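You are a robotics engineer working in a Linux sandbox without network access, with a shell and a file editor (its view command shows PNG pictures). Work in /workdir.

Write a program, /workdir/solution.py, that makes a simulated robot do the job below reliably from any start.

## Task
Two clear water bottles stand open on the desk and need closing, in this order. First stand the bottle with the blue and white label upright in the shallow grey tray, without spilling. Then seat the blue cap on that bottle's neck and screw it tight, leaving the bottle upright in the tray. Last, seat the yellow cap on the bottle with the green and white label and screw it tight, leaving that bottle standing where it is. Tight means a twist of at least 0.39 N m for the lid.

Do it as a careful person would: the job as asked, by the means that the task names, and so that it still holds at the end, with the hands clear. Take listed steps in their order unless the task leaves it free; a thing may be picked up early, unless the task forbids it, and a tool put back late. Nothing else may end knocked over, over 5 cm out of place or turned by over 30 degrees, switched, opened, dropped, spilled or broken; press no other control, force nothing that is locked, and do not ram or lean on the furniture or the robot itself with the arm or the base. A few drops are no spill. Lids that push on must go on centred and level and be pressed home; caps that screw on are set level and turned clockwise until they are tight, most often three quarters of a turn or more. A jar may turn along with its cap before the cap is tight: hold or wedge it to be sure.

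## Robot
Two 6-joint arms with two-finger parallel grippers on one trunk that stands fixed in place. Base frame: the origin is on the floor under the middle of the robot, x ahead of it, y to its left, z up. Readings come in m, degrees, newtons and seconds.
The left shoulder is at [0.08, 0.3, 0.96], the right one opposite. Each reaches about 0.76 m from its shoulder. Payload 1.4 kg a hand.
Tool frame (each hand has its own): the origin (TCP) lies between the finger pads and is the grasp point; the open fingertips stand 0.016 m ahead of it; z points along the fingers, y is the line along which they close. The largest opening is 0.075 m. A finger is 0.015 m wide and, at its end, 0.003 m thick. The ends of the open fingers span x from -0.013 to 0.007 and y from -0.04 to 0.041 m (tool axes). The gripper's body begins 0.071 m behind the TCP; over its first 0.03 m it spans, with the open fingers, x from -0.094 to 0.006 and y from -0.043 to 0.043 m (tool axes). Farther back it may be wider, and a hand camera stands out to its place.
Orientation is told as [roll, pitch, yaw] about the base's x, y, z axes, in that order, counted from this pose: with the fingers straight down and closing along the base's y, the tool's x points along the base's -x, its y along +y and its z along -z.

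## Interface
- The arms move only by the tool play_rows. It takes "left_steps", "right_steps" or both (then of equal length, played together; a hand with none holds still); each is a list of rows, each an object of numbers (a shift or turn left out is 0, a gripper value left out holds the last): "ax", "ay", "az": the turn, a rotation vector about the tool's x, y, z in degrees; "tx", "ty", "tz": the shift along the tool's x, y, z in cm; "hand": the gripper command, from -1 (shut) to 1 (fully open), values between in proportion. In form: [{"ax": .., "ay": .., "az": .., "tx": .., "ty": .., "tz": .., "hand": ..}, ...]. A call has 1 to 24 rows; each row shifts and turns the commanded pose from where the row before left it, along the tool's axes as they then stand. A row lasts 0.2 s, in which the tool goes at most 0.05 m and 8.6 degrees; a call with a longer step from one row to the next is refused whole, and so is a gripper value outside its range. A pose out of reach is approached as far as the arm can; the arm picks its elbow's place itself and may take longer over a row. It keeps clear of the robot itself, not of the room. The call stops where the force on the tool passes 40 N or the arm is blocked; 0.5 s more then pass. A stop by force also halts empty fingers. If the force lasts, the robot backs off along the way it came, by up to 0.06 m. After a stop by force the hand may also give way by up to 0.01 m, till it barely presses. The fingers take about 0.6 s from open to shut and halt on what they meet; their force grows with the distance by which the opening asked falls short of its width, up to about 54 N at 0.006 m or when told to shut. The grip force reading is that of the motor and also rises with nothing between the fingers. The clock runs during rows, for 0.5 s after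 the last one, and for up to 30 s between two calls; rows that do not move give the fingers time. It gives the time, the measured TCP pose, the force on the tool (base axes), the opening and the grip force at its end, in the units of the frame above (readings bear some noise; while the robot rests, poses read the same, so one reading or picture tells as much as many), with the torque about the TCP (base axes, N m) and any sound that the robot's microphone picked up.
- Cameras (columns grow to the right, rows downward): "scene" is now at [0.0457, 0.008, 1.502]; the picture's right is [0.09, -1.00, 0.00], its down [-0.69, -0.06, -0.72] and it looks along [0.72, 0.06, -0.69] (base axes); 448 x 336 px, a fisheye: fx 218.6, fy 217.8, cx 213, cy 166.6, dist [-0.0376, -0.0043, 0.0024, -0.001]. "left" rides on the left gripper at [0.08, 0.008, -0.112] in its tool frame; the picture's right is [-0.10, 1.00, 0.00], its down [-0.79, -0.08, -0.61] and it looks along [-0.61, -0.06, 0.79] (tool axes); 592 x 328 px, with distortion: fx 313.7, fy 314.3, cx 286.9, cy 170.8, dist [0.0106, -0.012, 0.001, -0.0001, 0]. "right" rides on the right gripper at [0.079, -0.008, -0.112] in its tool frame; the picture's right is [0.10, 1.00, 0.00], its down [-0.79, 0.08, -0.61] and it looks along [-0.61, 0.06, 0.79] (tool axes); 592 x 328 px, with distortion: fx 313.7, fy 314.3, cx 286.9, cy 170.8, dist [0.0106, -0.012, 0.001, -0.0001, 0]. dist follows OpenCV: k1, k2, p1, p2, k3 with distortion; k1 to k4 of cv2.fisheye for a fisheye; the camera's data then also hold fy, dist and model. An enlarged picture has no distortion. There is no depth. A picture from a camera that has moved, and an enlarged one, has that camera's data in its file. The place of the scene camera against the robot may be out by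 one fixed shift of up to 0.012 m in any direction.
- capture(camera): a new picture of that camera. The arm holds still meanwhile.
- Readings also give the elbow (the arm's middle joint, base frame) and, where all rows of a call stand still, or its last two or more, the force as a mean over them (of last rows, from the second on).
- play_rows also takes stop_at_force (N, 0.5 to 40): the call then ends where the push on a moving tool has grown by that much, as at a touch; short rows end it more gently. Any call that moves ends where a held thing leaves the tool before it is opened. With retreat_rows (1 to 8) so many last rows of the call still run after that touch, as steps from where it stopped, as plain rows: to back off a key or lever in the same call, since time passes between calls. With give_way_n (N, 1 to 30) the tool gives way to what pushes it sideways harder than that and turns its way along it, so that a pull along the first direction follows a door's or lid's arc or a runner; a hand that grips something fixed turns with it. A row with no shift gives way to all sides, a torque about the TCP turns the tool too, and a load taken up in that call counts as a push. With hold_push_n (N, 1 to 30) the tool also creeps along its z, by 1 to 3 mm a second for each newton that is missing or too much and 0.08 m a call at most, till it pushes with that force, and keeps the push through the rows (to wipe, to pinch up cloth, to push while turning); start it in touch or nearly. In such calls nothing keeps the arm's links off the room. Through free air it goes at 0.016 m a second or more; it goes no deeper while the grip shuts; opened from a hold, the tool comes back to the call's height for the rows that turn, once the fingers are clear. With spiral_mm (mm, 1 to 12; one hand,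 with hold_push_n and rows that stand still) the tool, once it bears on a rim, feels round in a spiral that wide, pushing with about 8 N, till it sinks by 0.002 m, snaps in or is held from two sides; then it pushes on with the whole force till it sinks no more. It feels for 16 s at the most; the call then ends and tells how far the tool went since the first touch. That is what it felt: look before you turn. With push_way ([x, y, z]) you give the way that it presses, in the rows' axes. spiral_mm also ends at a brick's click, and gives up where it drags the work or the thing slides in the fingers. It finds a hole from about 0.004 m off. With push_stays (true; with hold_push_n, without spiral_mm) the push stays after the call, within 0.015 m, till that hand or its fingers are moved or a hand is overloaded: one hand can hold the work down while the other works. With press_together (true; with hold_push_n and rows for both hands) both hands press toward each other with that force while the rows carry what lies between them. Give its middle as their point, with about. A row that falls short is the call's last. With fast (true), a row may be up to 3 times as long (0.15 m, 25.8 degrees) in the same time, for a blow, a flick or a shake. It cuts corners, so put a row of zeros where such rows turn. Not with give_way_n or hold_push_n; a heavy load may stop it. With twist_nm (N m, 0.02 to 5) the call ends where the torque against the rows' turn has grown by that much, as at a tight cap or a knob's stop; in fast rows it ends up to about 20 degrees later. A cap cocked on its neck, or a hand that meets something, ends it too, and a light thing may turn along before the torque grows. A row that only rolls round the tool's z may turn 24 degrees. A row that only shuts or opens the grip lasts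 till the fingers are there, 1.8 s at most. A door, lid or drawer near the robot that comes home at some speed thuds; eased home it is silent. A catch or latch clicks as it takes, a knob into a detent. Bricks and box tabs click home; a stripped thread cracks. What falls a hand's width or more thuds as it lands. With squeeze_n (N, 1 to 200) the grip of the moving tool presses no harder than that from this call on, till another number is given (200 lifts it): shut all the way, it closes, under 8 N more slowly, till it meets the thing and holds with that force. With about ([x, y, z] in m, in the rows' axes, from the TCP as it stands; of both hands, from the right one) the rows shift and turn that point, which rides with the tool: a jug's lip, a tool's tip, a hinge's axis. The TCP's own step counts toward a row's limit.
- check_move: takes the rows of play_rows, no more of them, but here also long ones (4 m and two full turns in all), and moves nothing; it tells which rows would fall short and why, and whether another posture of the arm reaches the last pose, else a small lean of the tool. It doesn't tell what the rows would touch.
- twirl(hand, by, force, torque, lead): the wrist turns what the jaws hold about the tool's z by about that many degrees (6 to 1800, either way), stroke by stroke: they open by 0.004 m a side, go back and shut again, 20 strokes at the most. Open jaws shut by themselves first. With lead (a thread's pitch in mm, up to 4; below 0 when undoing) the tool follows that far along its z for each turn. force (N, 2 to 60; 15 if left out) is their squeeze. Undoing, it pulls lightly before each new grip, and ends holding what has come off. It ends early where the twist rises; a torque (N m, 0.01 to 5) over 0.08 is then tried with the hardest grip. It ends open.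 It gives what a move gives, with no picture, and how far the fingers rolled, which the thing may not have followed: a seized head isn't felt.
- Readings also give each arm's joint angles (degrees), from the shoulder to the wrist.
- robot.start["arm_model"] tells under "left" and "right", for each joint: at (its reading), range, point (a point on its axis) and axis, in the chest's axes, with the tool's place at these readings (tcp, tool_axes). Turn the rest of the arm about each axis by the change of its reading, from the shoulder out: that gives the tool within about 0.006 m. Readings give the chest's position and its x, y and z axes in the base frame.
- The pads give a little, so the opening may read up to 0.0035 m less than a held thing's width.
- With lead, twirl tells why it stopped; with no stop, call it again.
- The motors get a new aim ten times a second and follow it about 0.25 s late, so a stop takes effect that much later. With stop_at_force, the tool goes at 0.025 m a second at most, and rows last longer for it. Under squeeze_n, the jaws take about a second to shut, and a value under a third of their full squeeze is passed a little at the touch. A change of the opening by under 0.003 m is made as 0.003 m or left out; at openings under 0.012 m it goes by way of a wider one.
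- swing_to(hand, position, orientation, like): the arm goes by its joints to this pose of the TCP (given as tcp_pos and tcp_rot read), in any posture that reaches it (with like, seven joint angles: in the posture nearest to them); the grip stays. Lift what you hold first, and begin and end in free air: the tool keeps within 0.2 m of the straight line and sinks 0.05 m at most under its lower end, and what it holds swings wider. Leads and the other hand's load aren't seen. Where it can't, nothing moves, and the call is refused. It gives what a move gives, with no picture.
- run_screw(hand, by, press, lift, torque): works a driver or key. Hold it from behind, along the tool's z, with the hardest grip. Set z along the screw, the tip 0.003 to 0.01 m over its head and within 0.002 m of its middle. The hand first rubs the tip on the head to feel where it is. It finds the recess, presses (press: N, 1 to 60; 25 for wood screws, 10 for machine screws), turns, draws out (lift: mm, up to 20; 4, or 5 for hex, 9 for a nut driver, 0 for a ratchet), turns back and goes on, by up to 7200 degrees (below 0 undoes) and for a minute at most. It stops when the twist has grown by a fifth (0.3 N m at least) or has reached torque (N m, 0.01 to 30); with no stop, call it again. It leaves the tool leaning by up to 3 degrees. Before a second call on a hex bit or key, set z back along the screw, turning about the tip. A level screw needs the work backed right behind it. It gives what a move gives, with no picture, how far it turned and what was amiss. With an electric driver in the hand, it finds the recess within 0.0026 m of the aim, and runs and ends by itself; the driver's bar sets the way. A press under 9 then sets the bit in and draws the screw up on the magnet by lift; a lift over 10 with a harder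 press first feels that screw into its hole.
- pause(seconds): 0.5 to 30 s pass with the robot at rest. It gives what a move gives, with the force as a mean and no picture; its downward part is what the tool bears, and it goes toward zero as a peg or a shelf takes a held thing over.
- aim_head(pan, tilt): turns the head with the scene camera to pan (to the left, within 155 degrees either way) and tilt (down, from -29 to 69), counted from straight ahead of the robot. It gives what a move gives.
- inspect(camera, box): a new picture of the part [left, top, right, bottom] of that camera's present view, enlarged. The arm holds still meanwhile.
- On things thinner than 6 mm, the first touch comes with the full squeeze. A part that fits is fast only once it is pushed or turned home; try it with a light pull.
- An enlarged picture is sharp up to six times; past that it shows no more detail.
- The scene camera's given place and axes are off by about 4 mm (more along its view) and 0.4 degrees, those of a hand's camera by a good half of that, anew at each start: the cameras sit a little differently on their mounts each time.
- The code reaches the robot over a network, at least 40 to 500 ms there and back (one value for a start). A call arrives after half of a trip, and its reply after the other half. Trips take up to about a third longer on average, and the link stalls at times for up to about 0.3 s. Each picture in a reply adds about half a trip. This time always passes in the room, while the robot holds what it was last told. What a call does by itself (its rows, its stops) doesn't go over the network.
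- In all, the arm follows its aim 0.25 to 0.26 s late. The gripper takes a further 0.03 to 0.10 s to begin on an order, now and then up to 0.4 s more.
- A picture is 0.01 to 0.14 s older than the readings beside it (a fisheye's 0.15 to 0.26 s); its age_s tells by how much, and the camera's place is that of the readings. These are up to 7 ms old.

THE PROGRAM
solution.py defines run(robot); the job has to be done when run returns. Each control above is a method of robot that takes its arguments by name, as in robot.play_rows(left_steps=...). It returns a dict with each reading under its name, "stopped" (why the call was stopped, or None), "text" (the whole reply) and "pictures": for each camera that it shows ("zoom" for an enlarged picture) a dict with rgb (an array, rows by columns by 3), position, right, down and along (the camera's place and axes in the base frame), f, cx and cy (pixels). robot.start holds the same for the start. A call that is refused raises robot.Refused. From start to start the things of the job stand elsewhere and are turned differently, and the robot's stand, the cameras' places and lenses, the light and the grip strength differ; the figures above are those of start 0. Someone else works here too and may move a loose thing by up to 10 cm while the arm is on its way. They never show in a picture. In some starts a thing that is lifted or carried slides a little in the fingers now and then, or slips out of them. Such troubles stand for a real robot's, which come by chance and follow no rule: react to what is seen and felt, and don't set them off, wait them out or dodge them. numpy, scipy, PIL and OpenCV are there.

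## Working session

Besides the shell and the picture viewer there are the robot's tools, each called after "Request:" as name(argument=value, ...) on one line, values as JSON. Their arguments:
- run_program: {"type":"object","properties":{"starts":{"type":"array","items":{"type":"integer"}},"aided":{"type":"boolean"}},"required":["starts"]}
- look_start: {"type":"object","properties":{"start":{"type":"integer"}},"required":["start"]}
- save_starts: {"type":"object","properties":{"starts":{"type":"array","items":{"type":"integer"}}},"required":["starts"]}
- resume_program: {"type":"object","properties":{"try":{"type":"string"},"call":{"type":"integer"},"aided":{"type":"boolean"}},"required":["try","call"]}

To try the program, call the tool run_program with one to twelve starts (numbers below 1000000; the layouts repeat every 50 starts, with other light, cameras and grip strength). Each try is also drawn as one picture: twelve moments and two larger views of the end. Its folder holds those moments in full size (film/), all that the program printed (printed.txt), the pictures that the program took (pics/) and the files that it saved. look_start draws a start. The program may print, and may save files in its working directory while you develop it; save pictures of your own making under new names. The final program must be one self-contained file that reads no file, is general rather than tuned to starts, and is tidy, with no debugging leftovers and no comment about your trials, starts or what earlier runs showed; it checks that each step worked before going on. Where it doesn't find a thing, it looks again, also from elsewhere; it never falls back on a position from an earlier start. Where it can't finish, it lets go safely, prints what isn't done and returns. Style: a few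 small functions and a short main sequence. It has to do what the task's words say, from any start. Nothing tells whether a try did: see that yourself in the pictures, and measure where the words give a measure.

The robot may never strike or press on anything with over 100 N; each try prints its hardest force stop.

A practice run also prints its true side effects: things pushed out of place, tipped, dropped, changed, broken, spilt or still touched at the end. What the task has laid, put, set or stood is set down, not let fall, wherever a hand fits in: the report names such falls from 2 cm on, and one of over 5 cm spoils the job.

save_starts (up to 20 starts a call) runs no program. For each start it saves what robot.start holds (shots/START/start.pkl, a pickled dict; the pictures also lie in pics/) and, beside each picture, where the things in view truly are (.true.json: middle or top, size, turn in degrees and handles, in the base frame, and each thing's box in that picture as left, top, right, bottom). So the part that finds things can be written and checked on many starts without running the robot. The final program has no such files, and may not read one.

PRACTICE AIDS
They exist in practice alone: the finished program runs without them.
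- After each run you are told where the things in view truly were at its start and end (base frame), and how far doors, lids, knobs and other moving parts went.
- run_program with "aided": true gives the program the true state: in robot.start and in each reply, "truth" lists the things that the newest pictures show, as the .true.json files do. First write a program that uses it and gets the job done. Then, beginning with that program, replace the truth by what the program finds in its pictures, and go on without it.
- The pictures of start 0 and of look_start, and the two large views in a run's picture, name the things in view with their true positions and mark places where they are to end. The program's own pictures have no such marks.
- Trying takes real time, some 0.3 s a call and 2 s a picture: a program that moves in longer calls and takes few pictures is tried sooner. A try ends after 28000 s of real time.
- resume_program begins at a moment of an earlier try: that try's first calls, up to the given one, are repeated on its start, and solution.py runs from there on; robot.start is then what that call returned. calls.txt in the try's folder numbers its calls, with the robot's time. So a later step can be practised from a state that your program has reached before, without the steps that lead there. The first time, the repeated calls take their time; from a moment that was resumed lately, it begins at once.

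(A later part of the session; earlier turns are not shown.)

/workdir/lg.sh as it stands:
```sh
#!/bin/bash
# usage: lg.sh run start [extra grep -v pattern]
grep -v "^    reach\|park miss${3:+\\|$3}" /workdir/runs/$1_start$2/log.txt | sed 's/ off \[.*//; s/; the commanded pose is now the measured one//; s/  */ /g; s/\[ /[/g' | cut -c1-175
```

Request:
run_program(starts=[0,8,16,12,3,6], aided=true)

```text
start 0: the program ran to its end; ended at 504 s after 353 calls; force stops 0; side effects: none; picture: runs/027_start0/film.png
truly, at the start (base frame, m): water bottle middle [0.607, 0.088, 0.866], turned -7.0 degrees; grey battery tray top [0.53, -0.16, 0.763], turned 0.0 degrees; water bottle middle [0.53, 0.276, 0.866], turned -46.0 degrees; grey battery tray middle [0.53, -0.16, 0.766], turned 0.0 degrees; lid middle [0.63, -0.24, 0.766], turned -90.0 degrees; green practice board middle [0.745, -0.085, 0.774], turned -90.0 degrees; steel board holder middle [0.745, -0.085, 0.767], turned -90.0 degrees; soldering iron middle [0.811, -0.205, 0.799], turned -90.0 degrees; soldering iron rest middle [0.81, -0.19, 0.783], turned -90.0 degrees; top desk drawer middle [0.635, -0.569, 0.618], slid to 0.0 (shut 0.0, open 0.36)
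truly, at the end (base frame, m): water bottle middle [0.528, -0.172, 0.87], turned 6.0 degrees; water bottle middle [0.527, 0.275, 0.866], turned -51.0 degrees; lid middle [0.527, 0.275, 0.97], turned -16.0 degrees; lid middle [0.527, -0.172, 0.974], turned -14.0 degrees; grey battery tray middle [0.532, -0.167, 0.766], turned -1.0 degrees
truly, parts that move: top desk drawer slides from 0 (shut) to 360 (open) mm: 0 at the start, 0 to 0 on the way, 0 at the end; test button slides from 0 (shut) to 2 (open) mm: -0 at the start, -0 to -0 on the way, -0 at the end; first bay contact spring slides from 0 (shut) to 2 (open) mm: -0 at the start, -0 to -0 on the way, -0 at the end; second bay contact spring slides from 0 (shut) to 2 (open) mm: -0 at the start, -0 to -0 on the way, -0 at the end; yellow propeller turns from 0 (shut) to 360 (open) degrees: -0 at the start, -0 to -0 on the way, -0 at the end; tester contact spring slides from 0 (shut) to 2 (open) mm: -0 at the start, -0 to -0 on the way, -0 at the end; motor switch slides from 0 (shut) to 12 (open) mm: 0 at the start, 0 to 0 on the way, 0 at the end; board power switch slides from 0 (shut) to 12 (open) mm: 0 at the start, 0 to 0 on the way, 0 at the end
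trouble: the right arm was stopped in row 8 (right hand): the arm was blocked
all done

start 8: the program ran to its end; ended at 502 s after 290 calls; force stops 0; side effects: none; picture: runs/027_start8/film.png
truly, at the start (base frame, m): water bottle middle [0.535, -0.001, 0.866], turned -100.0 degrees; grey battery tray top [0.43, -0.11, 0.763], turned 0.0 degrees; water bottle middle [0.428, 0.276, 0.866], turned -39.0 degrees; grey battery tray middle [0.43, -0.11, 0.766], turned 0.0 degrees; lid middle [0.53, 0.28, 0.766], turned -90.0 degrees; soldering iron middle [0.711, -0.155, 0.799], turned -90.0 degrees; empty white reel middle [0.585, -0.595, 0.772], turned -70.0 degrees; soldering iron rest middle [0.71, -0.14, 0.783], turned -90.0 degrees; top desk drawer middle [0.535, -0.519, 0.618], slid to 0.0 (shut 0.0, open 0.36); green practice board middle [0.645, -0.035, 0.774], turned -90.0 degrees; steel board holder middle [0.645, -0.035, 0.767], turned -90.0 degrees; kitchen scale middle [0.76, -0.47, 0.769], turned -90.0 degrees; yellow battery tester middle [0.695, 0.155, 0.774], turned -94.0 degrees; soldering iron lead middle [0.823, -0.284, 0.766]
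truly, at the end (base frame, m): water bottle middle [0.435, -0.127, 0.87], turned -91.0 degrees; water bottle middle [0.428, 0.276, 0.866], turned -39.0 degrees; lid middle [0.435, -0.127, 0.974], turned -55.0 degrees; grey battery tray middle [0.435, -0.124, 0.766], turned 0.0 degrees
truly, parts that move: top desk drawer slides from 0 (shut) to 360 (open) mm: 0 at the start, 0 to 0 on the way, 0 at the end; spray head slides from 0 (shut) to 5 (open) mm: -0 at the start, -0 to -0 on the way, -0 at the end; yellow bell button slides from 0 (shut) to 2 (open) mm: -0 at the start, -0 to -0 on the way, -0 at the end; second bay contact spring slides from 0 (shut) to 2 (open) mm: -0 at the start, -0 to -0 on the way, -0 at the end; first bay contact spring slides from 0 (shut) to 2 (open) mm: -0 at the start, -0 to -0 on the way, -0 at the end; test button slides from 0 (shut) to 2 (open) mm: -0 at the start, -0 to -0 on the way, -0 at the end; soldering switch slides from 0 (shut) to 12 (open) mm: 0 at the start, 0 to 0 on the way, 0 at the end; servo dial turns from 0 (shut) to 180 (open) degrees: 0 at the start, 0 to 0 on the way, 0 at the end
trouble: the left arm was stopped in row 7 (left hand): the held thing left the tool
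trouble: there is no room to take the yellow cap
trouble: there is no room to take the yellow cap
trouble: there is no room to take the yellow cap
trouble: there is no room to take the yellow cap
trouble: there is no room to take the yellow cap
trouble: there is no room to take the yellow cap
not done: close the green bottle

start 16: the program ran to its end; ended at 943 s after 498 calls; force stops 0; side effects: none; picture: runs/027_start16/film.png
truly, at the start (base frame, m): water bottle middle [0.469, 0.127, 0.866], turned 67.0 degrees; grey battery tray top [0.38, -0.16, 0.763], turned 0.0 degrees; water bottle middle [0.401, 0.251, 0.866], turned 144.0 degrees; lid middle [0.48, 0.23, 0.766], turned -90.0 degrees; lid middle [0.48, -0.24, 0.766], turned -90.0 degrees; servo dial middle [0.652, 0.32, 0.79], turned to 0.0 degrees (shut 0.0, open 180.0); grey battery tray middle [0.38, -0.16, 0.766], turned 0.0 degrees; yellow bell button middle [0.652, 0.273, 0.779], slid to -0.0 (shut 0.0, open 0.002); motor switch middle [0.643, 0.369, 0.782], slid to 0.0 (shut 0.0, open 0.012); experiment board middle [0.7, 0.31, 0.78], turned -87.0 degrees; transistor bag middle [0.607, 0.5, 0.765]; test button middle [0.626, 0.088, 0.78], slid to -0.0 (shut 0.0, open 0.002); yellow battery tester middle [0.645, 0.105, 0.774], turned -94.0 degrees; servo arm middle [0.755, 0.285, 0.798], turned to 0.0 degrees (shut 0.0, open 180.0); yellow propeller middle [0.75, 0.22, 0.806], turned to -0.0 degrees (shut 0.0, open 360.0); soldering iron middle [0.661, -0.205, 0.799], turned -90.0 degrees
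truly, at the end (base frame, m): water bottle middle [0.396, -0.159, 0.87], turned 88.0 degrees; grey battery tray top [0.386, -0.16, 0.763], turned -1.0 degrees; water bottle middle [0.405, 0.255, 0.866], turned 143.0 degrees; lid middle [0.405, 0.255, 0.97], turned 10.0 degrees; lid middle [0.396, -0.159, 0.974], turned -31.0 degrees; grey battery tray middle [0.386, -0.16, 0.766], turned -1.0 degrees; motor switch middle [0.643, 0.369, 0.782], slid to 0.0 (shut 0.0, open 0.012); board power switch middle [0.641, 0.407, 0.782], slid to 0.0 (shut 0.0, open 0.012); servo dial middle [0.652, 0.32, 0.79], turned to 0.0 degrees (shut 0.0, open 180.0); transistor bag middle [0.607, 0.5, 0.765]
truly, parts that move: servo dial turns from 0 (shut) to 180 (open) degrees: 0 at the start, 0 to 0 on the way, 0 at the end; yellow bell button slides from 0 (shut) to 2 (open) mm: -0 at the start, -0 to -0 on the way, -0 at the end; motor switch slides from 0 (shut) to 12 (open) mm: 0 at the start, 0 to 0 on the way, 0 at the end; test button slides from 0 (shut) to 2 (open) mm: -0 at the start, -0 to -0 on the way, -0 at the end; servo arm turns from 0 (shut) to 180 (open) degrees: 0 at the start, 0 to 0 on the way, 0 at the end; yellow propeller turns from 0 (shut) to 360 (open) degrees: -0 at the start, -0 to -0 on the way, -0 at the end; kitchen scale tare button slides from 0 (shut) to 2 (open) mm: -0 at the start, -0 to -0 on the way, -0 at the end; top desk drawer slides from 0 (shut) to 360 (open) mm: 0 at the start, 0 to 0 on the way, 0 at the end
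trouble: the blue cap does not go onto the neck
all done

start 12: the program ran to its end; ended at 516 s after 365 calls; force stops 0; side effects: none; picture: runs/027_start12/film.png
truly, at the start (base frame, m): water bottle middle [0.53, 0.104, 0.866], turned 22.0 degrees; grey battery tray top [0.43, -0.16, 0.763], turned 0.0 degrees; water bottle middle [0.41, 0.178, 0.866], turned 123.0 degrees; lid middle [0.53, -0.24, 0.766], turned -90.0 degrees; lid middle [0.53, 0.23, 0.766], turned -90.0 degrees; grey battery tray middle [0.43, -0.16, 0.766], turned 0.0 degrees; yellow bell button middle [0.702, 0.273, 0.779], slid to -0.0 (shut 0.0, open 0.002); soldering iron middle [0.711, -0.205, 0.799], turned -90.0 degrees; green practice board middle [0.645, -0.085, 0.774], turned -90.0 degrees; transistor bag middle [0.657, 0.5, 0.765]; steel board holder middle [0.645, -0.085, 0.767], turned -90.0 degrees; soldering iron rest middle [0.71, -0.19, 0.783], turned -90.0 degrees; test button middle [0.676, 0.088, 0.78], slid to -0.0 (shut 0.0, open 0.002); experiment board middle [0.75, 0.31, 0.78], turned -87.0 degrees; yellow battery tester middle [0.695, 0.105, 0.774], turned -94.0 degrees; top desk drawer middle [0.535, -0.569, 0.618], slid to 0.0 (shut 0.0, open 0.36)
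truly, at the end (base frame, m): water bottle middle [0.427, -0.166, 0.87], turned 24.0 degrees; water bottle middle [0.409, 0.179, 0.866], turned 124.0 degrees; lid middle [0.409, 0.179, 0.97], turned 81.0 degrees; lid middle [0.427, -0.166, 0.974], turned -53.0 degrees; grey battery tray middle [0.431, -0.161, 0.766], turned 0.0 degrees
truly, parts that move: yellow bell button slides from 0 (shut) to 2 (open) mm: -0 at the start, -0 to -0 on the way, -0 at the end; test button slides from 0 (shut) to 2 (open) mm: -0 at the start, -0 to -0 on the way, -0 at the end; top desk drawer slides from 0 (shut) to 360 (open) mm: 0 at the start, 0 to 0 on the way, 0 at the end; yellow propeller turns from 0 (shut) to 360 (open) degrees: -0 at the start, -0 to -0 on the way, -0 at the end; tester contact spring slides from 0 (shut) to 2 (open) mm: -0 at the start, -0 to -0 on the way, -0 at the end; servo arm turns from 0 (shut) to 180 (open) degrees: 0 at the start, 0 to 0 on the way, 0 at the end; first bay contact spring slides from 0 (shut) to 2 (open) mm: -0 at the start, -0 to -0 on the way, -0 at the end; second bay contact spring slides from 0 (shut) to 2 (open) mm: -0 at the start, -0 to -0 on the way, -0 at the end
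trouble: the right arm was stopped in row 8 (right hand): the arm was blocked
all done

start 3: the program ran to its end; ended at 555 s after 378 calls; force stops 0; side effects: none; picture: runs/027_start3/film.png
truly, at the start (base frame, m): water bottle middle [0.575, 0.022, 0.866], turned -130.0 degrees; grey battery tray top [0.48, -0.16, 0.763], turned 0.0 degrees; water bottle middle [0.453, 0.296, 0.866], turned 95.0 degrees; grey battery tray middle [0.48, -0.16, 0.766], turned 0.0 degrees; lid middle [0.58, -0.24, 0.766], turned -90.0 degrees; lid middle [0.58, 0.23, 0.766], turned -90.0 degrees; soldering iron middle [0.761, -0.205, 0.799], turned -90.0 degrees; green practice board middle [0.695, -0.085, 0.774], turned -90.0 degrees; steel board holder middle [0.695, -0.085, 0.767], turned -90.0 degrees; soldering iron rest middle [0.76, -0.19, 0.783], turned -90.0 degrees; top desk drawer middle [0.585, -0.569, 0.618], slid to 0.0 (shut 0.0, open 0.36); empty white reel middle [0.635, -0.645, 0.772], turned -70.0 degrees; kitchen scale tare button middle [0.724, -0.575, 0.779], slid to -0.0 (shut 0.0, open 0.002)
truly, at the end (base frame, m): water bottle middle [0.488, -0.172, 0.87], turned -114.0 degrees; grey battery tray top [0.481, -0.167, 0.763], turned -2.0 degrees; water bottle middle [0.456, 0.298, 0.866], turned 94.0 degrees; lid middle [0.456, 0.298, 0.97], turned -22.0 degrees; lid middle [0.488, -0.172, 0.974], turned -12.0 degrees; grey battery tray middle [0.481, -0.167, 0.766], turned -2.0 degrees
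truly, parts that move: top desk drawer slides from 0 (shut) to 360 (open) mm: 0 at the start, 0 to 0 on the way, 0 at the end; kitchen scale tare button slides from 0 (shut) to 2 (open) mm: -0 at the start, -0 to -0 on the way, -0 at the end; test button slides from 0 (shut) to 2 (open) mm: -0 at the start, -0 to -0 on the way, -0 at the end; yellow bell button slides from 0 (shut) to 2 (open) mm: -0 at the start, -0 to -0 on the way, -0 at the end; servo dial turns from 0 (shut) to 180 (open) degrees: 0 at the start, 0 to 0 on the way, 0 at the end; first bay contact spring slides from 0 (shut) to 2 (open) mm: -0 at the start, -0 to -0 on the way, -0 at the end; second bay contact spring slides from 0 (shut) to 2 (open) mm: -0 at the start, -0 to -0 on the way, -0 at the end; yellow propeller turns from 0 (shut) to 360 (open) degrees: -0 at the start, -0 to -0 on the way, -0 at the end
trouble: the right arm was stopped in row 5 (right hand): the held thing left the tool
trouble: the blue bottle slid in the fingers
all done

start 6: the program ran to its end; ended at 973 s after 581 calls; force stops 0; side effects: none; picture: runs/027_start6/film.png
truly, at the start (base frame, m): water bottle middle [0.442, -0.001, 0.866], turned 105.0 degrees; grey battery tray top [0.38, -0.21, 0.763], turned 0.0 degrees; water bottle middle [0.393, 0.115, 0.866], turned -27.0 degrees; lid middle [0.48, -0.29, 0.766], turned -90.0 degrees; grey battery tray middle [0.38, -0.21, 0.766], turned 0.0 degrees; lid middle [0.48, 0.18, 0.766], turned -90.0 degrees; motor switch middle [0.643, 0.319, 0.782], slid to 0.0 (shut 0.0, open 0.012); board power switch middle [0.641, 0.357, 0.782], slid to 0.0 (shut 0.0, open 0.012); soldering iron middle [0.661, -0.255, 0.799], turned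 -90.0 degrees; servo dial middle [0.652, 0.27, 0.79], turned to 0.0 degrees (shut 0.0, open 180.0); green practice board middle [0.595, -0.135, 0.774], turned -90.0 degrees; steel board holder middle [0.595, -0.135, 0.767], turned -90.0 degrees; yellow bell button middle [0.652, 0.223, 0.779], slid to -0.0 (shut 0.0, open 0.002); transistor bag middle [0.607, 0.45, 0.765]; soldering iron rest middle [0.66, -0.24, 0.783], turned -90.0 degrees; experiment board middle [0.7, 0.26, 0.78], turned -87.0 degrees
truly, at the end (base frame, m): water bottle middle [0.385, -0.218, 0.87], turned 106.0 degrees; water bottle middle [0.393, 0.115, 0.866], turned -27.0 degrees; lid middle [0.385, -0.218, 0.974], turned -58.0 degrees; grey battery tray middle [0.383, -0.212, 0.766], turned -1.0 degrees; lid middle [0.466, 0.167, 0.766], turned -83.0 degrees; soldering iron middle [0.661, -0.255, 0.799], turned -90.0 degrees; transistor bag middle [0.607, 0.45, 0.765]; board power switch middle [0.641, 0.357, 0.782], slid to 0.0 (shut 0.0, open 0.012); motor switch middle [0.643, 0.319, 0.782], slid to 0.0 (shut 0.0, open 0.012)
truly, parts that move: motor switch slides from 0 (shut) to 12 (open) mm: 0 at the start, 0 to 0 on the way, 0 at the end; board power switch slides from 0 (shut) to 12 (open) mm: 0 at the start, 0 to 0 on the way, 0 at the end; servo dial turns from 0 (shut) to 180 (open) degrees: 0 at the start, 0 to 0 on the way, 0 at the end; yellow bell button slides from 0 (shut) to 2 (open) mm: -0 at the start, -0 to -0 on the way, -0 at the end; test button slides from 0 (shut) to 2 (open) mm: -0 at the start, -0 to -0 on the way, -0 at the end; top desk drawer slides from 0 (shut) to 360 (open) mm: 0 at the start, 0 to 0 on the way, 0 at the end; yellow propeller turns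 from 0 (shut) to 360 (open) degrees: -0 at the start, -0 to -0 on the way, -0 at the end; first bay contact spring slides from 0 (shut) to 2 (open) mm: -0 at the start, -0 to -0 on the way, -0 at the end
trouble: the blue cap is not over the neck
trouble: the yellow cap is not in the left hand
trouble: the yellow cap is not in the left hand
trouble: the yellow cap is not in the left hand
trouble: the yellow cap is not in the left hand
trouble: the yellow cap is not in the left hand
trouble: the yellow cap is not in the left hand
trouble: the yellow cap is not in the left hand
not done: close the green bottle
```

```bash
cd /workdir; for s in 0 12; do echo == $s; ./lg.sh 027 $s | grep -B12 -A6 TROUBLE; done
```

```text
== 0
 width 0.0623 miss [-1.4 1.1 -1.9]
 [28] play_rows stops so far: 1 | stopped in row 8 (right hand): the arm was blocked
 route left 3 [195.9 194.8 194.8]
 [29] play_rows stops so far: 1
 [30] swing_to stops so far: 1
 [31] play_rows stops so far: 1
 [32] play_rows stops so far: 1
 [33] play_rows stops so far: 1
 route right 33 [64.7 64.7 464. ]
 [34] play_rows stops so far: 1
 [35] play_rows stops so far: 1
 [36] swing_to stops so far: 1
TROUBLE the right arm was stopped in row 8 (right hand): the arm was blocked
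 find blue [593.7 90.7 849.5] [0.2 -0.7] [0.43 0.57 0.27 0.76 0.6 ]
 find cap blue [628. -232.5 766.2] [0.78 0.91 0.7 ]
 find green [530.4 285.4 849.5] [0.6 -0.6] [0.27 0.53 0.28 0.63 0.36]
 find cap yellow [633.2 240.3 766.2] [0.61 0.7 0.58]
 find tray [529.7 -152.6 760. ] [1. -0.002 0. ] [0.89 0.86 0.85 0.93]
 placed [64. 243.3 0. ]
== 12
 width 0.0634 miss [0.7 -0.2 -0.3]
 [30] play_rows stops so far: 1 | stopped in row 8 (right hand): the arm was blocked
 route left 3 [162.1 161.6 161.6]
 [31] play_rows stops so far: 1
 [32] swing_to stops so far: 1
 [33] play_rows stops so far: 1
 [34] play_rows stops so far: 1
 [35] play_rows stops so far: 1
 route right 29 [66.3 64.9 434.1]
 [36] play_rows stops so far: 1
 [37] play_rows stops so far: 1
 [38] swing_to stops so far: 1
TROUBLE the right arm was stopped in row 8 (right hand): the arm was blocked
 find blue [522.7 97.1 849.5] [0.3 0.2] [0.38 0.52 0.32 0.75 0.53]
 find cap blue [538.1 -240.4 766.2] [0.74 0.89 0.73]
 find green [414. 180.9 849.5] [-0.1 0.2] [0.32 0.37 0.2 0.59 0.29]
 find cap yellow [679.7 83.6 766.2] [0.38 0.05 0.33]
 find cap yellow [733.3 106.7 766.2] [0.15 0.42 0.3 ]
 find cap yellow [729.1 289.7 766.2] [0.4 0.03 0.19]
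```

```bash
cd /workdir && ./lg.sh 027 8 | grep -B14 -A14 "TROUBLE the left"; echo; ./lg.sh 027 3 | head -70
```

```text
 see cap [218] [6.8 -15.6 -1.1] [1.3 1.3] [0.65 0.66 0.44] tool [-12.1 -7.3 81. ]
 see cap [224] [2.1 1.6 0.7] [0.8 0.3] [0.69 0.64 0.53] tool [-0.5 2.3 37. ]
 touch [0.5 -0.7 -1.1]
 see cap [228] [0.6 1.5 -0.8] [0.4 0.6] [0.68 0.49 0.35] tool [0. 1.2 12. ]
 route left 23 [82.5 82.5 138. ]
close plan 0.0427 0 0 (90, 0.13)
 route right 38 [213.7 59.8 59.8]
 see bottle [237] [-15.8 -5.6 18. ] [2.5 -3.9] [0.31 0.57 0.76 0.12 0.04] tool [-26.4 11.1 82.5]
 see bottle [239] [1.5 1.4 0.5] [0. -1.2] [0.45 0.64 0.84 0.1 0.04] tool [8.6 -0. 60.5]
 width 0.0605 miss [-1.6 0.6 -1.2]
 route left 14 [111.4 45.5 45.5]
 [243] play_rows heard: thud, thud | stopped in row 7 (left hand): the held thing left the tool
 route left 9 [229.4 102.4 102.4]
 route right 37 [59. 58. 198.3]
TROUBLE the left arm was stopped in row 7 (left hand): the held thing left the tool
 find blue [436.2 -124.9 849.5] [0.5 -0.3] [0.18 0.44 0.39 0.75 0.69]
 find green [425.8 277.9 849.5] [-0.3 -0.5] [0.25 0.37 0.21 0.54 0.31]
 find cap yellow [763.4 453.2 766.2] [0.63 0.38 0.34]
pick plan left -0.3111 0 60
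TROUBLE there is no room to take the yellow cap
 find blue [436.2 -124.9 849.5] [0.5 -0.3] [0.18 0.44 0.39 0.75 0.69]
 find green [425.8 277.9 849.5] [-0.3 -0.5] [0.25 0.37 0.21 0.54 0.31]
 find cap yellow [763.4 453.3 766.2] [0.62 0.39 0.34]
pick plan left -0.3112 0 60
TROUBLE there is no room to take the yellow cap
 find blue [436.2 -124.9 849.5] [0.5 -0.3] [0.18 0.43 0.39 0.75 0.69]
 find green [425.8 277.8 849.5] [-0.3 -0.5] [0.25 0.37 0.21 0.54 0.31]
 find cap yellow [763.3 453.3 766.2] [0.64 0.38 0.36]
pick plan left -0.3111 0 60

 route left 7 [474.7 474.7 510.6]
 route right 8 [492.1 472.2 472.2]
 find blue [562.3 18.1 849.5] [0.2 0.4] [0.28 0.56 0.4 0.76 0.62]
 find cap blue [571.4 -244.5 766.2] [0.75 0.89 0.66]
 find green [439.1 289.5 849.5] [0.1 0. ] [0.43 0.49 0.36 0.62 0.35]
 find cap yellow [566.7 224.8 766.2] [0.63 0.73 0.59]
 find tray [471.1 -165.4 760. ] [1. 0.003 0. ] [0.94 0.85 0.86 0.93]
 placed [91.2 183.5 0. ]
 PEEK bottle-tray [95. 182. 100.] tilt 0 [0.76, 0.973]
carry plan 0.0476 right 0.0 (75, 0.1) [0. 0. 0.]
 route right 34 [390.6 59.8 59.8]
 see bottle [21] [15. -1.5 -25.5] [3.4 0.3] [0.53 0.72 0.5 0.25 0.27] tool [2.2 -10. 117.8]
 see bottle [23] [1.2 0.5 1.3] [0.8 0. ] [0.46 0.67 0.41 0.19 0.16] tool [-6. -1.3 56.7]
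 width 0.0619 miss [-0.3 0.2 -1.1]
 PEEK bottle-tray [95. 182. 121.] tilt 0 [0.78, 0.993]
 slide -1.0 0.67 miss [-0.5 -0.9 0.9] 0.0619
 [30] play_rows stopped in row 5 (right hand): the held thing left the tool
 route left 3 [120.4 120.4 121.5]
 route right 24 [73.6 73.6 404.7]
TROUBLE the right arm was stopped in row 5 (right hand): the held thing left the tool
 find blue [548.6 -8. 849.5] [0.3 0.3] [0.29 0.56 0.36 0.77 0.58]
 find cap blue [571.4 -244.5 766.2] [0.75 0.89 0.66]
 find green [439.1 289.5 849.5] [0.1 0. ] [0.43 0.49 0.36 0.61 0.36]
 find cap yellow [566.6 224.8 766.2] [0.63 0.73 0.59]
 find tray [470.6 -165.2 760. ] [1. 0.009 0. ] [0.96 0.76 0.86 0.94]
 placed [78. 157.2 0. ]
 PEEK bottle-tray [81. 156. 100.] tilt 0 [0.76, 0.973]
carry plan 0.0476 right 0.0 (75, 0.1) [0. 0. 0.]
 route right 35 [362.3 59.8 59.8]
 see bottle [49] [13.8 -2.9 -26.6] [4. 0.6] [0.52 0.7 0.44 0.28 0.21] tool [3.4 -10.7 116.8]
 see bottle [51] [1.5 1.8 1.5] [0.4 -0.4] [0.46 0.68 0.33 0.19 0.21] tool [-5.4 0.1 58.6]
 width 0.0626 miss [-0. 0.3 -0.3]
 PEEK bottle-tray [82. 157. 101.] tilt 1 [0.76, 0.974]
 slide 1.0 0.6 miss [-10.1 -6.1 -28.8] 0.0574
 route right 33 [59.9 59.9 376.5]
TROUBLE the blue bottle slid in the fingers
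 find blue [550.6 -7.4 849.5] [0.3 0.4] [0.27 0.54 0.34 0.78 0.58]
 find cap blue [571.4 -244.5 766.2] [0.75 0.89 0.66]
 find green [439.1 289.5 849.5] [0.1 0. ] [0.43 0.5 0.36 0.61 0.36]
 find cap yellow [566.6 224.8 766.2] [0.63 0.73 0.59]
 find tray [470.6 -165.2 760. ] [1. 0.01 0. ] [0.96 0.75 0.86 0.93]
 placed [80. 157.9 0. ]
 PEEK bottle-tray [83. 156. 100.] tilt 0 [0.76, 0.973]
carry plan 0.0476 right 0.0 (75, 0.1) [0. 0. 0.]
 route right 35 [363.9 59.8 59.8]
 see bottle [81] [13.8 -2.4 -26.5] [3.8 0.5] [0.53 0.72 0.55 0.26 0.26] tool [5.5 -9.4 116.6]
 see bottle [83] [2. 1.4 2. ] [0.3 -0.3] [0.51 0.69 0.36 0.17 0.17] tool [-6.7 -0.5 56.6]
 width 0.0619 miss [-0.2 -0.1 -1.3]
 PEEK bottle-tray [82. 156. 121.] tilt 1 [0.78, 0.994]
 slide 0.5 0.7 miss [0.7 -1.3 -0.7] 0.0619
 slide 0.5 0.67 miss [0.7 -0.7 0.3] 0.0619
 slide 1.5 0.65 miss [1.4 -1.2 -1.2] 0.0616
 slide 1.5 0.65 miss [1.7 -1.3 -0.9] 0.0616
 slide 1.5 0.66 miss [1.4 -0.7 0.5] 0.0616
 slide 1.5 0.64 miss [3.7 -1.4 -0.2] 0.0616
 over: tray [2.6 -0.5 0. ] [0.26 0.88 0.85 0.36] bottle [-1.1 0.7 1.5] [-1.4 3.2] [0.26 0.2 0.52 0.74 0.56]
 PEEK bottle-tray [-1. 0. 120.] tilt 3 [0.777, 0.995]
 PEEK bottle-tray [9. -3. 104.] tilt 0 [0.764, 0.977]
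 route right 20 [57.7 55.6 220.1]
 find blue [480.8 -168.3 849.5] [0.8 0.2] [0.23 0.49 0.4 0.73 0.52]
 find cap blue [571.4 -244.3 766.2] [0.37 0.61 0.37]
 find green [439. 289.5 849.5] [0.1 0. ] [0.43 0.49 0.36 0.61 0.36]
 find cap yellow [566.7 224.8 766.2] [0.63 0.73 0.59]
 find tray [473.6 -165.6 760. ] [1. 0. 0.] [0.23 0.89 0.85 0.5 ]
 placed [7.2 -2.8 0. ]
 PEEK bottle-tray [9. -4. 104.] tilt 0 [0.764, 0.977]
 find blue [480.7 -168.4 849.5] [0.8 0.2] [0.23 0.49 0.4 0.73 0.51]
 find cap blue [571.4 -244.3 766.2] [0.37 0.61 0.36]
 find green [439.1 289.5 849.5] [0.1 0. ] [0.43 0.5 0.36 0.61 0.36]
 find cap yellow [566.7 224.8 766.2] [0.63 0.73 0.59]
```

```bash
cd /workdir && sed -n 24,30p runs/027_start0/calls.txt | cut -c1-600; echo; sed -n 241,245p runs/027_start8/calls.txt | cut -c1-300; ./lg.sh 027 6 "stops so far" | sed -n '/close plan/,$p' | head -150 | cut -c1-150
```

```text
24 34.8 s inspect
25 36.6 s play_rows
26 37.8 s play_rows
27 39.5 s play_rows
28 42.2 s play_rows
29 43.6 s play_rows
30 44.4 s swing_to

241 421.3 s play_rows
242 422.9 s play_rows
243 425.8 s play_rows
244 427.3 s play_rows
245 429.0 s play_rows
close plan 0.0432 0 0 (90, 0.13)
 route left 40 [204.3 40.9 59.8]
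 see bottle [103] [-3.4 10.5 -20.9] [2. -2.5] [0.7 0.69 0.23 0.21 0.16] tool [6.3 3.9 96.8]
 see bottle [106] [2.2 -0.3 0.4] [0.2 -0.3] [0.62 0.63 0.23 0.14 0.16] tool [9.9 1.2 59.3]
 width 0.0615 miss [-1.3 0.8 0.4]
 route right 18 [150.2 45.4 45.4]
 see ring [111] [-11.9 -5.6 11.8] [-1.7 -0.3] [0.74 0.74 0.81] tool [8.9 -47.5 50.4]
 see ring [116] [1.5 -4.4 -1.2] [-1.2 -0.4] [0.68 0.76 0.79] tool [24.7 -3.9 41.8]
 see cap [117] [1.4 -1.3 0.1] [-0.7 1.1] [0.74 0.66 0.28] tool [1. -1.7 11.2]
 landed 975.1 [0.7 0.2 -8. ]
 gap [130] left/down [1.2 13.6] cap [-1.4 1.6 0.1] [-2. -0.5] [0.83 0.58 0.2 ] [0.76 0.78 0.67] z 974.3 miss [0.2 -0.5 -10.1]
 PEEK sweep [130] bottle [383. -212. 870.] tilt 0 yaw 108.0 | cap along/left/rise [0. 0. 12.] tilt 0 rel 110.0
 landed 981.2 [-3.3 -0.6 -8. ]
 gap [138] left/down [-0.5 6.5] cap [-0.2 0.3 -0. ] [-3.7 -0.5] [0.74 0.6 0.27] [0.02 0.01 0.54] z 981.5 miss [-4.9 -1.3 -11.2]
 route right 33 [1.2 1.2 70.5]
 put [1.8 -10.4 -9.4]
 route right 33 [64.9 64.9 123. ]
 route left 38 [60. 47.1 204.7]
TROUBLE the blue cap is not over the neck
 find blue [532.4 -258.9 849.5] [-1.1 5.9] [0.07 0.02 0.01 0.38 0.46]
 find blue [391.9 -208.3 849.5] [0.2 0.1] [0.31 0.46 0.39 0.6 0.35]
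 find cap blue [500.6 -297.8 766.2] [0.28 0.02 0.46]
 find cap blue [699.4 -305.7 766.2] [0.15 0.37 0.35]
 find cap blue [702. -339.5 766.2] [0.08 0.27 0.37]
 find green [398.3 120.6 849.5] [-0.3 -0.2] [0.3 0.34 0.27 0.56 0.28]
 find cap yellow [487.1 186.9 766.2] [0.23 0.65 0.29]
pick plan right 0.0248 90 35
 route right 32 [144.8 64.8 64.8]
 see cap [175] [-0.7 -19.6 1.9] [-1.6 -2.1] [0.55 0.78 0.49] tool [17.1 -3.4 60.7]
 see cap [181] [-0.8 -0.1 0.5] [-0.9 0.2] [0.55 0.75 0.48] tool [0.8 0.5 37.1]
 touch [1.1 -0.8 -1.6]
 see cap [185] [-1.2 0.2 0.8] [-1.4 1.7] [0.29 0.6 0.15] tool [0.3 0.2 10.5]
 route right 33 [68.9 68.9 133.7]
close plan 0.0431 0 0 (90, 0.13)
 route left 40 [204.6 40.9 59.7]
 see bottle [194] [-3. 10.4 -21. ] [1.8 -2.4] [0.69 0.68 0.22 0.2 0.17] tool [7.1 4.6 96.9]
 see bottle [196] [1.7 -0.4 0.5] [0.4 -0.6] [0.63 0.64 0.21 0.14 0.11] tool [9.8 1.6 58.7]
 width 0.0615 miss [-0.6 -0. 0.4]
 route right 18 [151.1 44.5 44.5]
 see ring [201] [-12.7 -5.4 11.5] [-1.7 -0.4] [0.73 0.74 0.8 ] tool [13. -47.6 49.3]
 see ring [206] [0.9 -3.3 -0.8] [-2.8 -1.7] [0.67 0.75 0.77] tool [23. -3.1 41.9]
 see cap [207] [0.2 -0.3 -0.2] [0.1 3.5] [0.68 0.61 0.31] tool [0.5 -0.1 10.6]
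 landed 981.0 [0.5 0.4 -5.9]
 gap [219] left/down [-3. 23.8] cap [1.2 -1.1 0.3] [-1.5 0.8] [0.71 0.6 0.24] [0.79 0.78 0.51] z 981.2 miss [-3.1 -2.1 -9. ]
 PEEK sweep [219] bottle [385. -213. 870.] tilt 0 yaw 108.0 | cap along/left/rise [5.8 -1. 18. ] tilt 1 rel 105.0
 landed 984.4 [-1.3 -0.4 -5.3]
 gap [230] left/down [-0.3 18.4] cap [1.1 -1.1 0.2] [-2.3 2.2] [0.72 0.62 0.22] [0.76 0.75 0.71] z 981.2 miss [-2.4 -0.1 -5.1]
 PEEK sweep [230] bottle [384. -213. 870.] tilt 0 yaw 108.0 | cap along/left/rise [-0.8 0.6 18. ] tilt 2 rel 104.0
 landed 980.8 [-2. -0.5 -6.3]
 gap [240] left/down [1.4 21.6] cap [1. -1.1 -0. ] [-2.9 1.7] [0.74 0.62 0.23] [0.76 0.79 0.63] z 981.2 miss [-2.6 -1.5 -9.6]
 PEEK sweep [240] bottle [385. -213. 870.] tilt 0 yaw 108.0 | cap along/left/rise [3.4 2.4 18. ] tilt 2 rel 105.0
 landed 974.4 [-2.9 -1. -7.9]
 gap [253] left/down [-0.7 13.4] cap [1.1 -1.1 0.1] [-3.2 0.7] [0.72 0.57 0.25] [0.76 0.77 0.62] z 974.5 miss [-4. -2. -10.8]
 PEEK sweep [253] bottle [387. -211. 870.] tilt 0 yaw 108.0 | cap along/left/rise [0. 0. 12.] tilt 0 rel 105.0
 PEEK seated [255] bottle [387. -211. 870.] tilt 0 yaw 108.0 | cap along/left/rise [0. 0. 12.] tilt 1 rel 105.0 | l miss [-3. -0. 0.5] | r miss [-0.1 
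 stroke 49 False 0.0302
 PEEK turned [257] bottle [389. -211. 871.] tilt 1 yaw 109.0 | cap along/left/rise [1.3 1.5 10. ] tilt 1 rel 55.0 | l miss [-4.1 -0.9 0.3] | r miss [0
 see cap [260] [3.1 0.8 -1. ] [-2. 0.] [0.82 0.76 0.57] tool [-3.2 -0.1 11.8]
 stroke 49 False 0.0302
 PEEK turned [267] bottle [388. -211. 870.] tilt 0 yaw 109.0 | cap along/left/rise [0.8 -0.6 11. ] tilt 0 rel 8.0 | l miss [-3.8 -0.6 0.4] | r miss [0
 see cap [270] [1.6 0.9 -1.4] [-3.6 -1.1] [0.84 0.69 0.58] tool [-4.4 -2.1 9.7]
 stroke 49 False 0.0302
 PEEK turned [276] bottle [387. -212. 870.] tilt 0 yaw 108.0 | cap along/left/rise [0. 0. 10.] tilt 0 rel 320.0 | l miss [-3.1 0.2 0.5] | r miss [-0.8
 see cap [279] [-2.2 -1.6 -0.5] [-2.5 -1.6] [0.8 0.71 0.64] tool [1.1 0.2 8.3]
 stroke 49 False 0.0302
 PEEK turned [283] bottle [387. -212. 871.] tilt 0 yaw 108.0 | cap along/left/rise [-0.8 0.6 9. ] tilt 1 rel 271.0 | l miss [-2.6 0.6 0.5] | r miss [1
 see cap [286] [-1.1 -0.6 -0.3] [-3.1 -0.5] [0.84 0.74 0.59] tool [-0.9 -0.2 9.4]
 stroke 49 False 0.0305
 PEEK turned [290] bottle [387. -212. 870.] tilt 0 yaw 108.0 | cap along/left/rise [-0.8 0.6 9. ] tilt 0 rel 222.0 | l miss [-2.7 0.5 0.5] | r miss [1
 see cap [293] [1.9 1.9 -1.5] [-3.7 -1.7] [0.82 0.72 0.55] tool [-2.9 -0.7 12.4]
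 [296] play_rows stopped in row 10 (right hand): the torque grew by the amount asked
 stroke 28 True 0.0305
 PEEK turned [297] bottle [385. -213. 871.] tilt 1 yaw 107.0 | cap along/left/rise [0.6 0.8 8. ] tilt 1 rel 196.0 | l miss [0. -0. 0.] | r miss [0. 0.
 see cap [300] [-3.4 -0.6 0.8] [-3.3 0.4] [0.84 0.74 0.65] tool [0.8 -0.6 7.4]
 [307] play_rows stopped in row 3 (right hand): the torque grew by the amount asked
 stroke 1 True 0.0305
 PEEK turned [308] bottle [383. -215. 871.] tilt 2 yaw 106.0 | cap along/left/rise [0.4 3.6 8. ] tilt 2 rel 196.0 | l miss [0. -0. 0.] | r miss [0. -0
 gap [309] left/down [-0.4 10.9] cap [0.8 -1.3 -0.7] [-3.9 0.8] [0.78 0.67 0.25] [0.76 0.76 0.57] z 972.3 miss [0. -0. -0.]
 route right 15 [30.9 30.9 125.5]
 route left 38 [57.9 45.7 204.9]
 find blue [394. -213.1 849.5] [0.6 -0.2] [0.32 0.51 0.43 0.76 0.65]
 find green [398.3 120.6 849.5] [-0.3 -0.2] [0.3 0.34 0.27 0.56 0.29]
 find cap yellow [487.1 186.9 766.2] [0.23 0.64 0.29]
pick plan left 0.0196 -90 35
 route left 32 [217.5 62.9 62.9]
 see cap [329] [-6.5 4.5 8.7] [4.8 1.4] [0.55 0.66 0.41] tool [-2.7 -2.3 62.9]
 see cap [332] [0.2 -1.2 0.6] [0.8 0.2] [0.6 0.76 0.51] tool [-0.1 1.4 37.7]
 touch [-2.1 1.6 -2.1]
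 see cap [339] [0.3 0.4 -1.2] [1.4 0.1] [0.55 0.74 0.43] tool [2.5 -2.4 12. ]
 route left 32 [55.1 55.1 206.7]
TROUBLE the yellow cap is not in the left hand
 find blue [394. -213.1 849.5] [0.6 -0.3] [0.32 0.51 0.43 0.76 0.66]
 find green [398.3 120.6 849.5] [-0.3 -0.2] [0.3 0.34 0.27 0.56 0.29]
 find cap yellow [623.8 36.4 766.2] [0.13 0.1 0.29]
 find cap yellow [663.9 95.4 766.2] [0.16 0.13 0.29]
 find cap yellow [728.9 269.1 766.2] [0.06 0.11 0.1 ]
 find cap yellow [629.9 36.5 766.2] [0.36 -0.01 0.28]
 find cap yellow [663.6 95.4 766.2] [0.15 0.14 0.29]
 find cap yellow [728.9 269.1 766.2] [0.05 0.11 0.09]
 route left 9 [214.5 141.8 141.8]
 see bottle [359] [-28.9 -4.7 7.7] [2.4 2.5] [0.23 0.32 0.28 0.6 0.38] tool [-20.8 -41.5 242.1]
 find cap yellow [479.1 171.8 766.2] [0.72 0.83 0.63]
 route left 9 [126.1 126.1 204.4]
pick plan left 0.0279 100 -30
 route left 26 [217.2 65. 65. ]
 see cap [369] [-5.1 -4.4 16.4] [-2.8 -2.6] [0.5 0.7 0.58] tool [8.9 1.4 61.2]
 see cap [371] [-0. 0.8 0.4] [-2.7 -4. ] [0.6 0.71 0.61] tool [-0.4 -0.1 36.6]
 touch [-1.3 0.4 -2.7]
 see cap [376] [0.2 -0.7 -0. ] [2.5 -2.4] [0.57 0.7 0.37] tool [-0.2 1.2 12.3]
 route left 27 [46.2 46.2 210.6]
TROUBLE the yellow cap is not in the left hand
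 find blue [394. -213.1 849.5] [0.6 -0.3] [0.32 0.51 0.43 0.76 0.65]
 find green [398.3 120.6 849.5] [-0.3 -0.2] [0.3 0.34 0.26 0.56 0.29]
 find cap yellow [630. 35.9 766.2] [0.38 -0.01 0.24]
 find cap yellow [663.9 95.4 766.2] [0.16 0.13 0.29]
 find cap yellow [731.5 269.3 766.2] [0.01 0.24 0.11]
 find cap yellow [625.2 36.4 766.2] [0.15 0.09 0.28]
 find cap yellow [663.9 95.5 766.2] [0.15 0.13 0.3 ]
 find cap yellow [728.9 269.3 766.2] [0.05 0.12 0.09]
 route left 9 [214.4 141.7 141.7]
 see bottle [396] [-28.6 -5.6 5.9] [2.7 2.2] [0.23 0.33 0.27 0.61 0.36] tool [-21. -42.2 244.9]
 find cap yellow [479.5 171.7 766.2] [0.72 0.83 0.62]
 route left 9 [128.4 128.4 206.5]
pick plan left 0.0282 100 -30
 route left 26 [217.1 65.1 65.1]
 see cap [406] [-4.9 -3.7 16.8] [-3.5 -3.1] [0.5 0.7 0.55] tool [7.8 -0.6 57.1]
 see cap [412] [-0.8 1.5 0.1] [-1.4 -4. ] [0.59 0.7 0.6 ] tool [-1.8 2. 37.8]
 touch [-0.6 0.6 -1.3]
 see cap [417] [1. -2.2 -0.1] [-4. 3.1] [0.4 0.68 0.49] tool [1.5 -0.6 11.6]
 route left 27 [46.4 46.4 209.7]
TROUBLE the yellow cap is not in the left hand
 find blue [394. -213.1 849.5] [0.6 -0.2] [0.32 0.51 0.43 0.76 0.65]
 find green [398.3 120.7 849.5] [-0.3 -0.2] [0.3 0.34 0.26 0.56 0.29]
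 find cap yellow [630. 36. 766.2] [0.38 0. 0.25]
 find cap yellow [663.3 95.4 766.2] [0.15 0.14 0.29]
 find cap yellow [729.8 269.9 766.2] [0.02 0.19 0.1 ]
 find cap yellow [624.4 36.4 766.2] [0.15 0.09 0.3 ]
 find cap yellow [663.9 95.4 766.2] [0.16 0.13 0.29]
 find cap yellow [729.8 270. 766.2] [0.02 0.18 0.1 ]
 route left 9 [214.7 141.8 141.8]
 see bottle [437] [-28.9 -4.8 7.5] [2.5 2.4] [0.23 0.27 0.27 0.61 0.43] tool [-21.3 -42.2 242.4]
 find cap yellow [479.2 171.6 766.2] [0.72 0.83 0.64]
 route left 9 [126.4 126.4 204.8]
pick plan left 0.0278 100 -30
 route left 26 [217.4 64.9 64.9]
 see cap [447] [-5.2 -4.2 16.5] [-2.9 -2.3] [0.51 0.7 0.56] tool [9.2 1.7 57.8]
 see cap [452] [-0.1 1.1 0.3] [-4. -3.8] [0.61 0.68 0.61] tool [-2.3 -0.7 36.7]
 touch [-0.9 -0.2 0.1]
 see cap [459] [0.8 -0.8 0. ] [-2.9 2.7] [0.45 0.65 0.49] tool [1.6 -0. 10.1]
 route left 27 [44.9 44.9 210. ]
```

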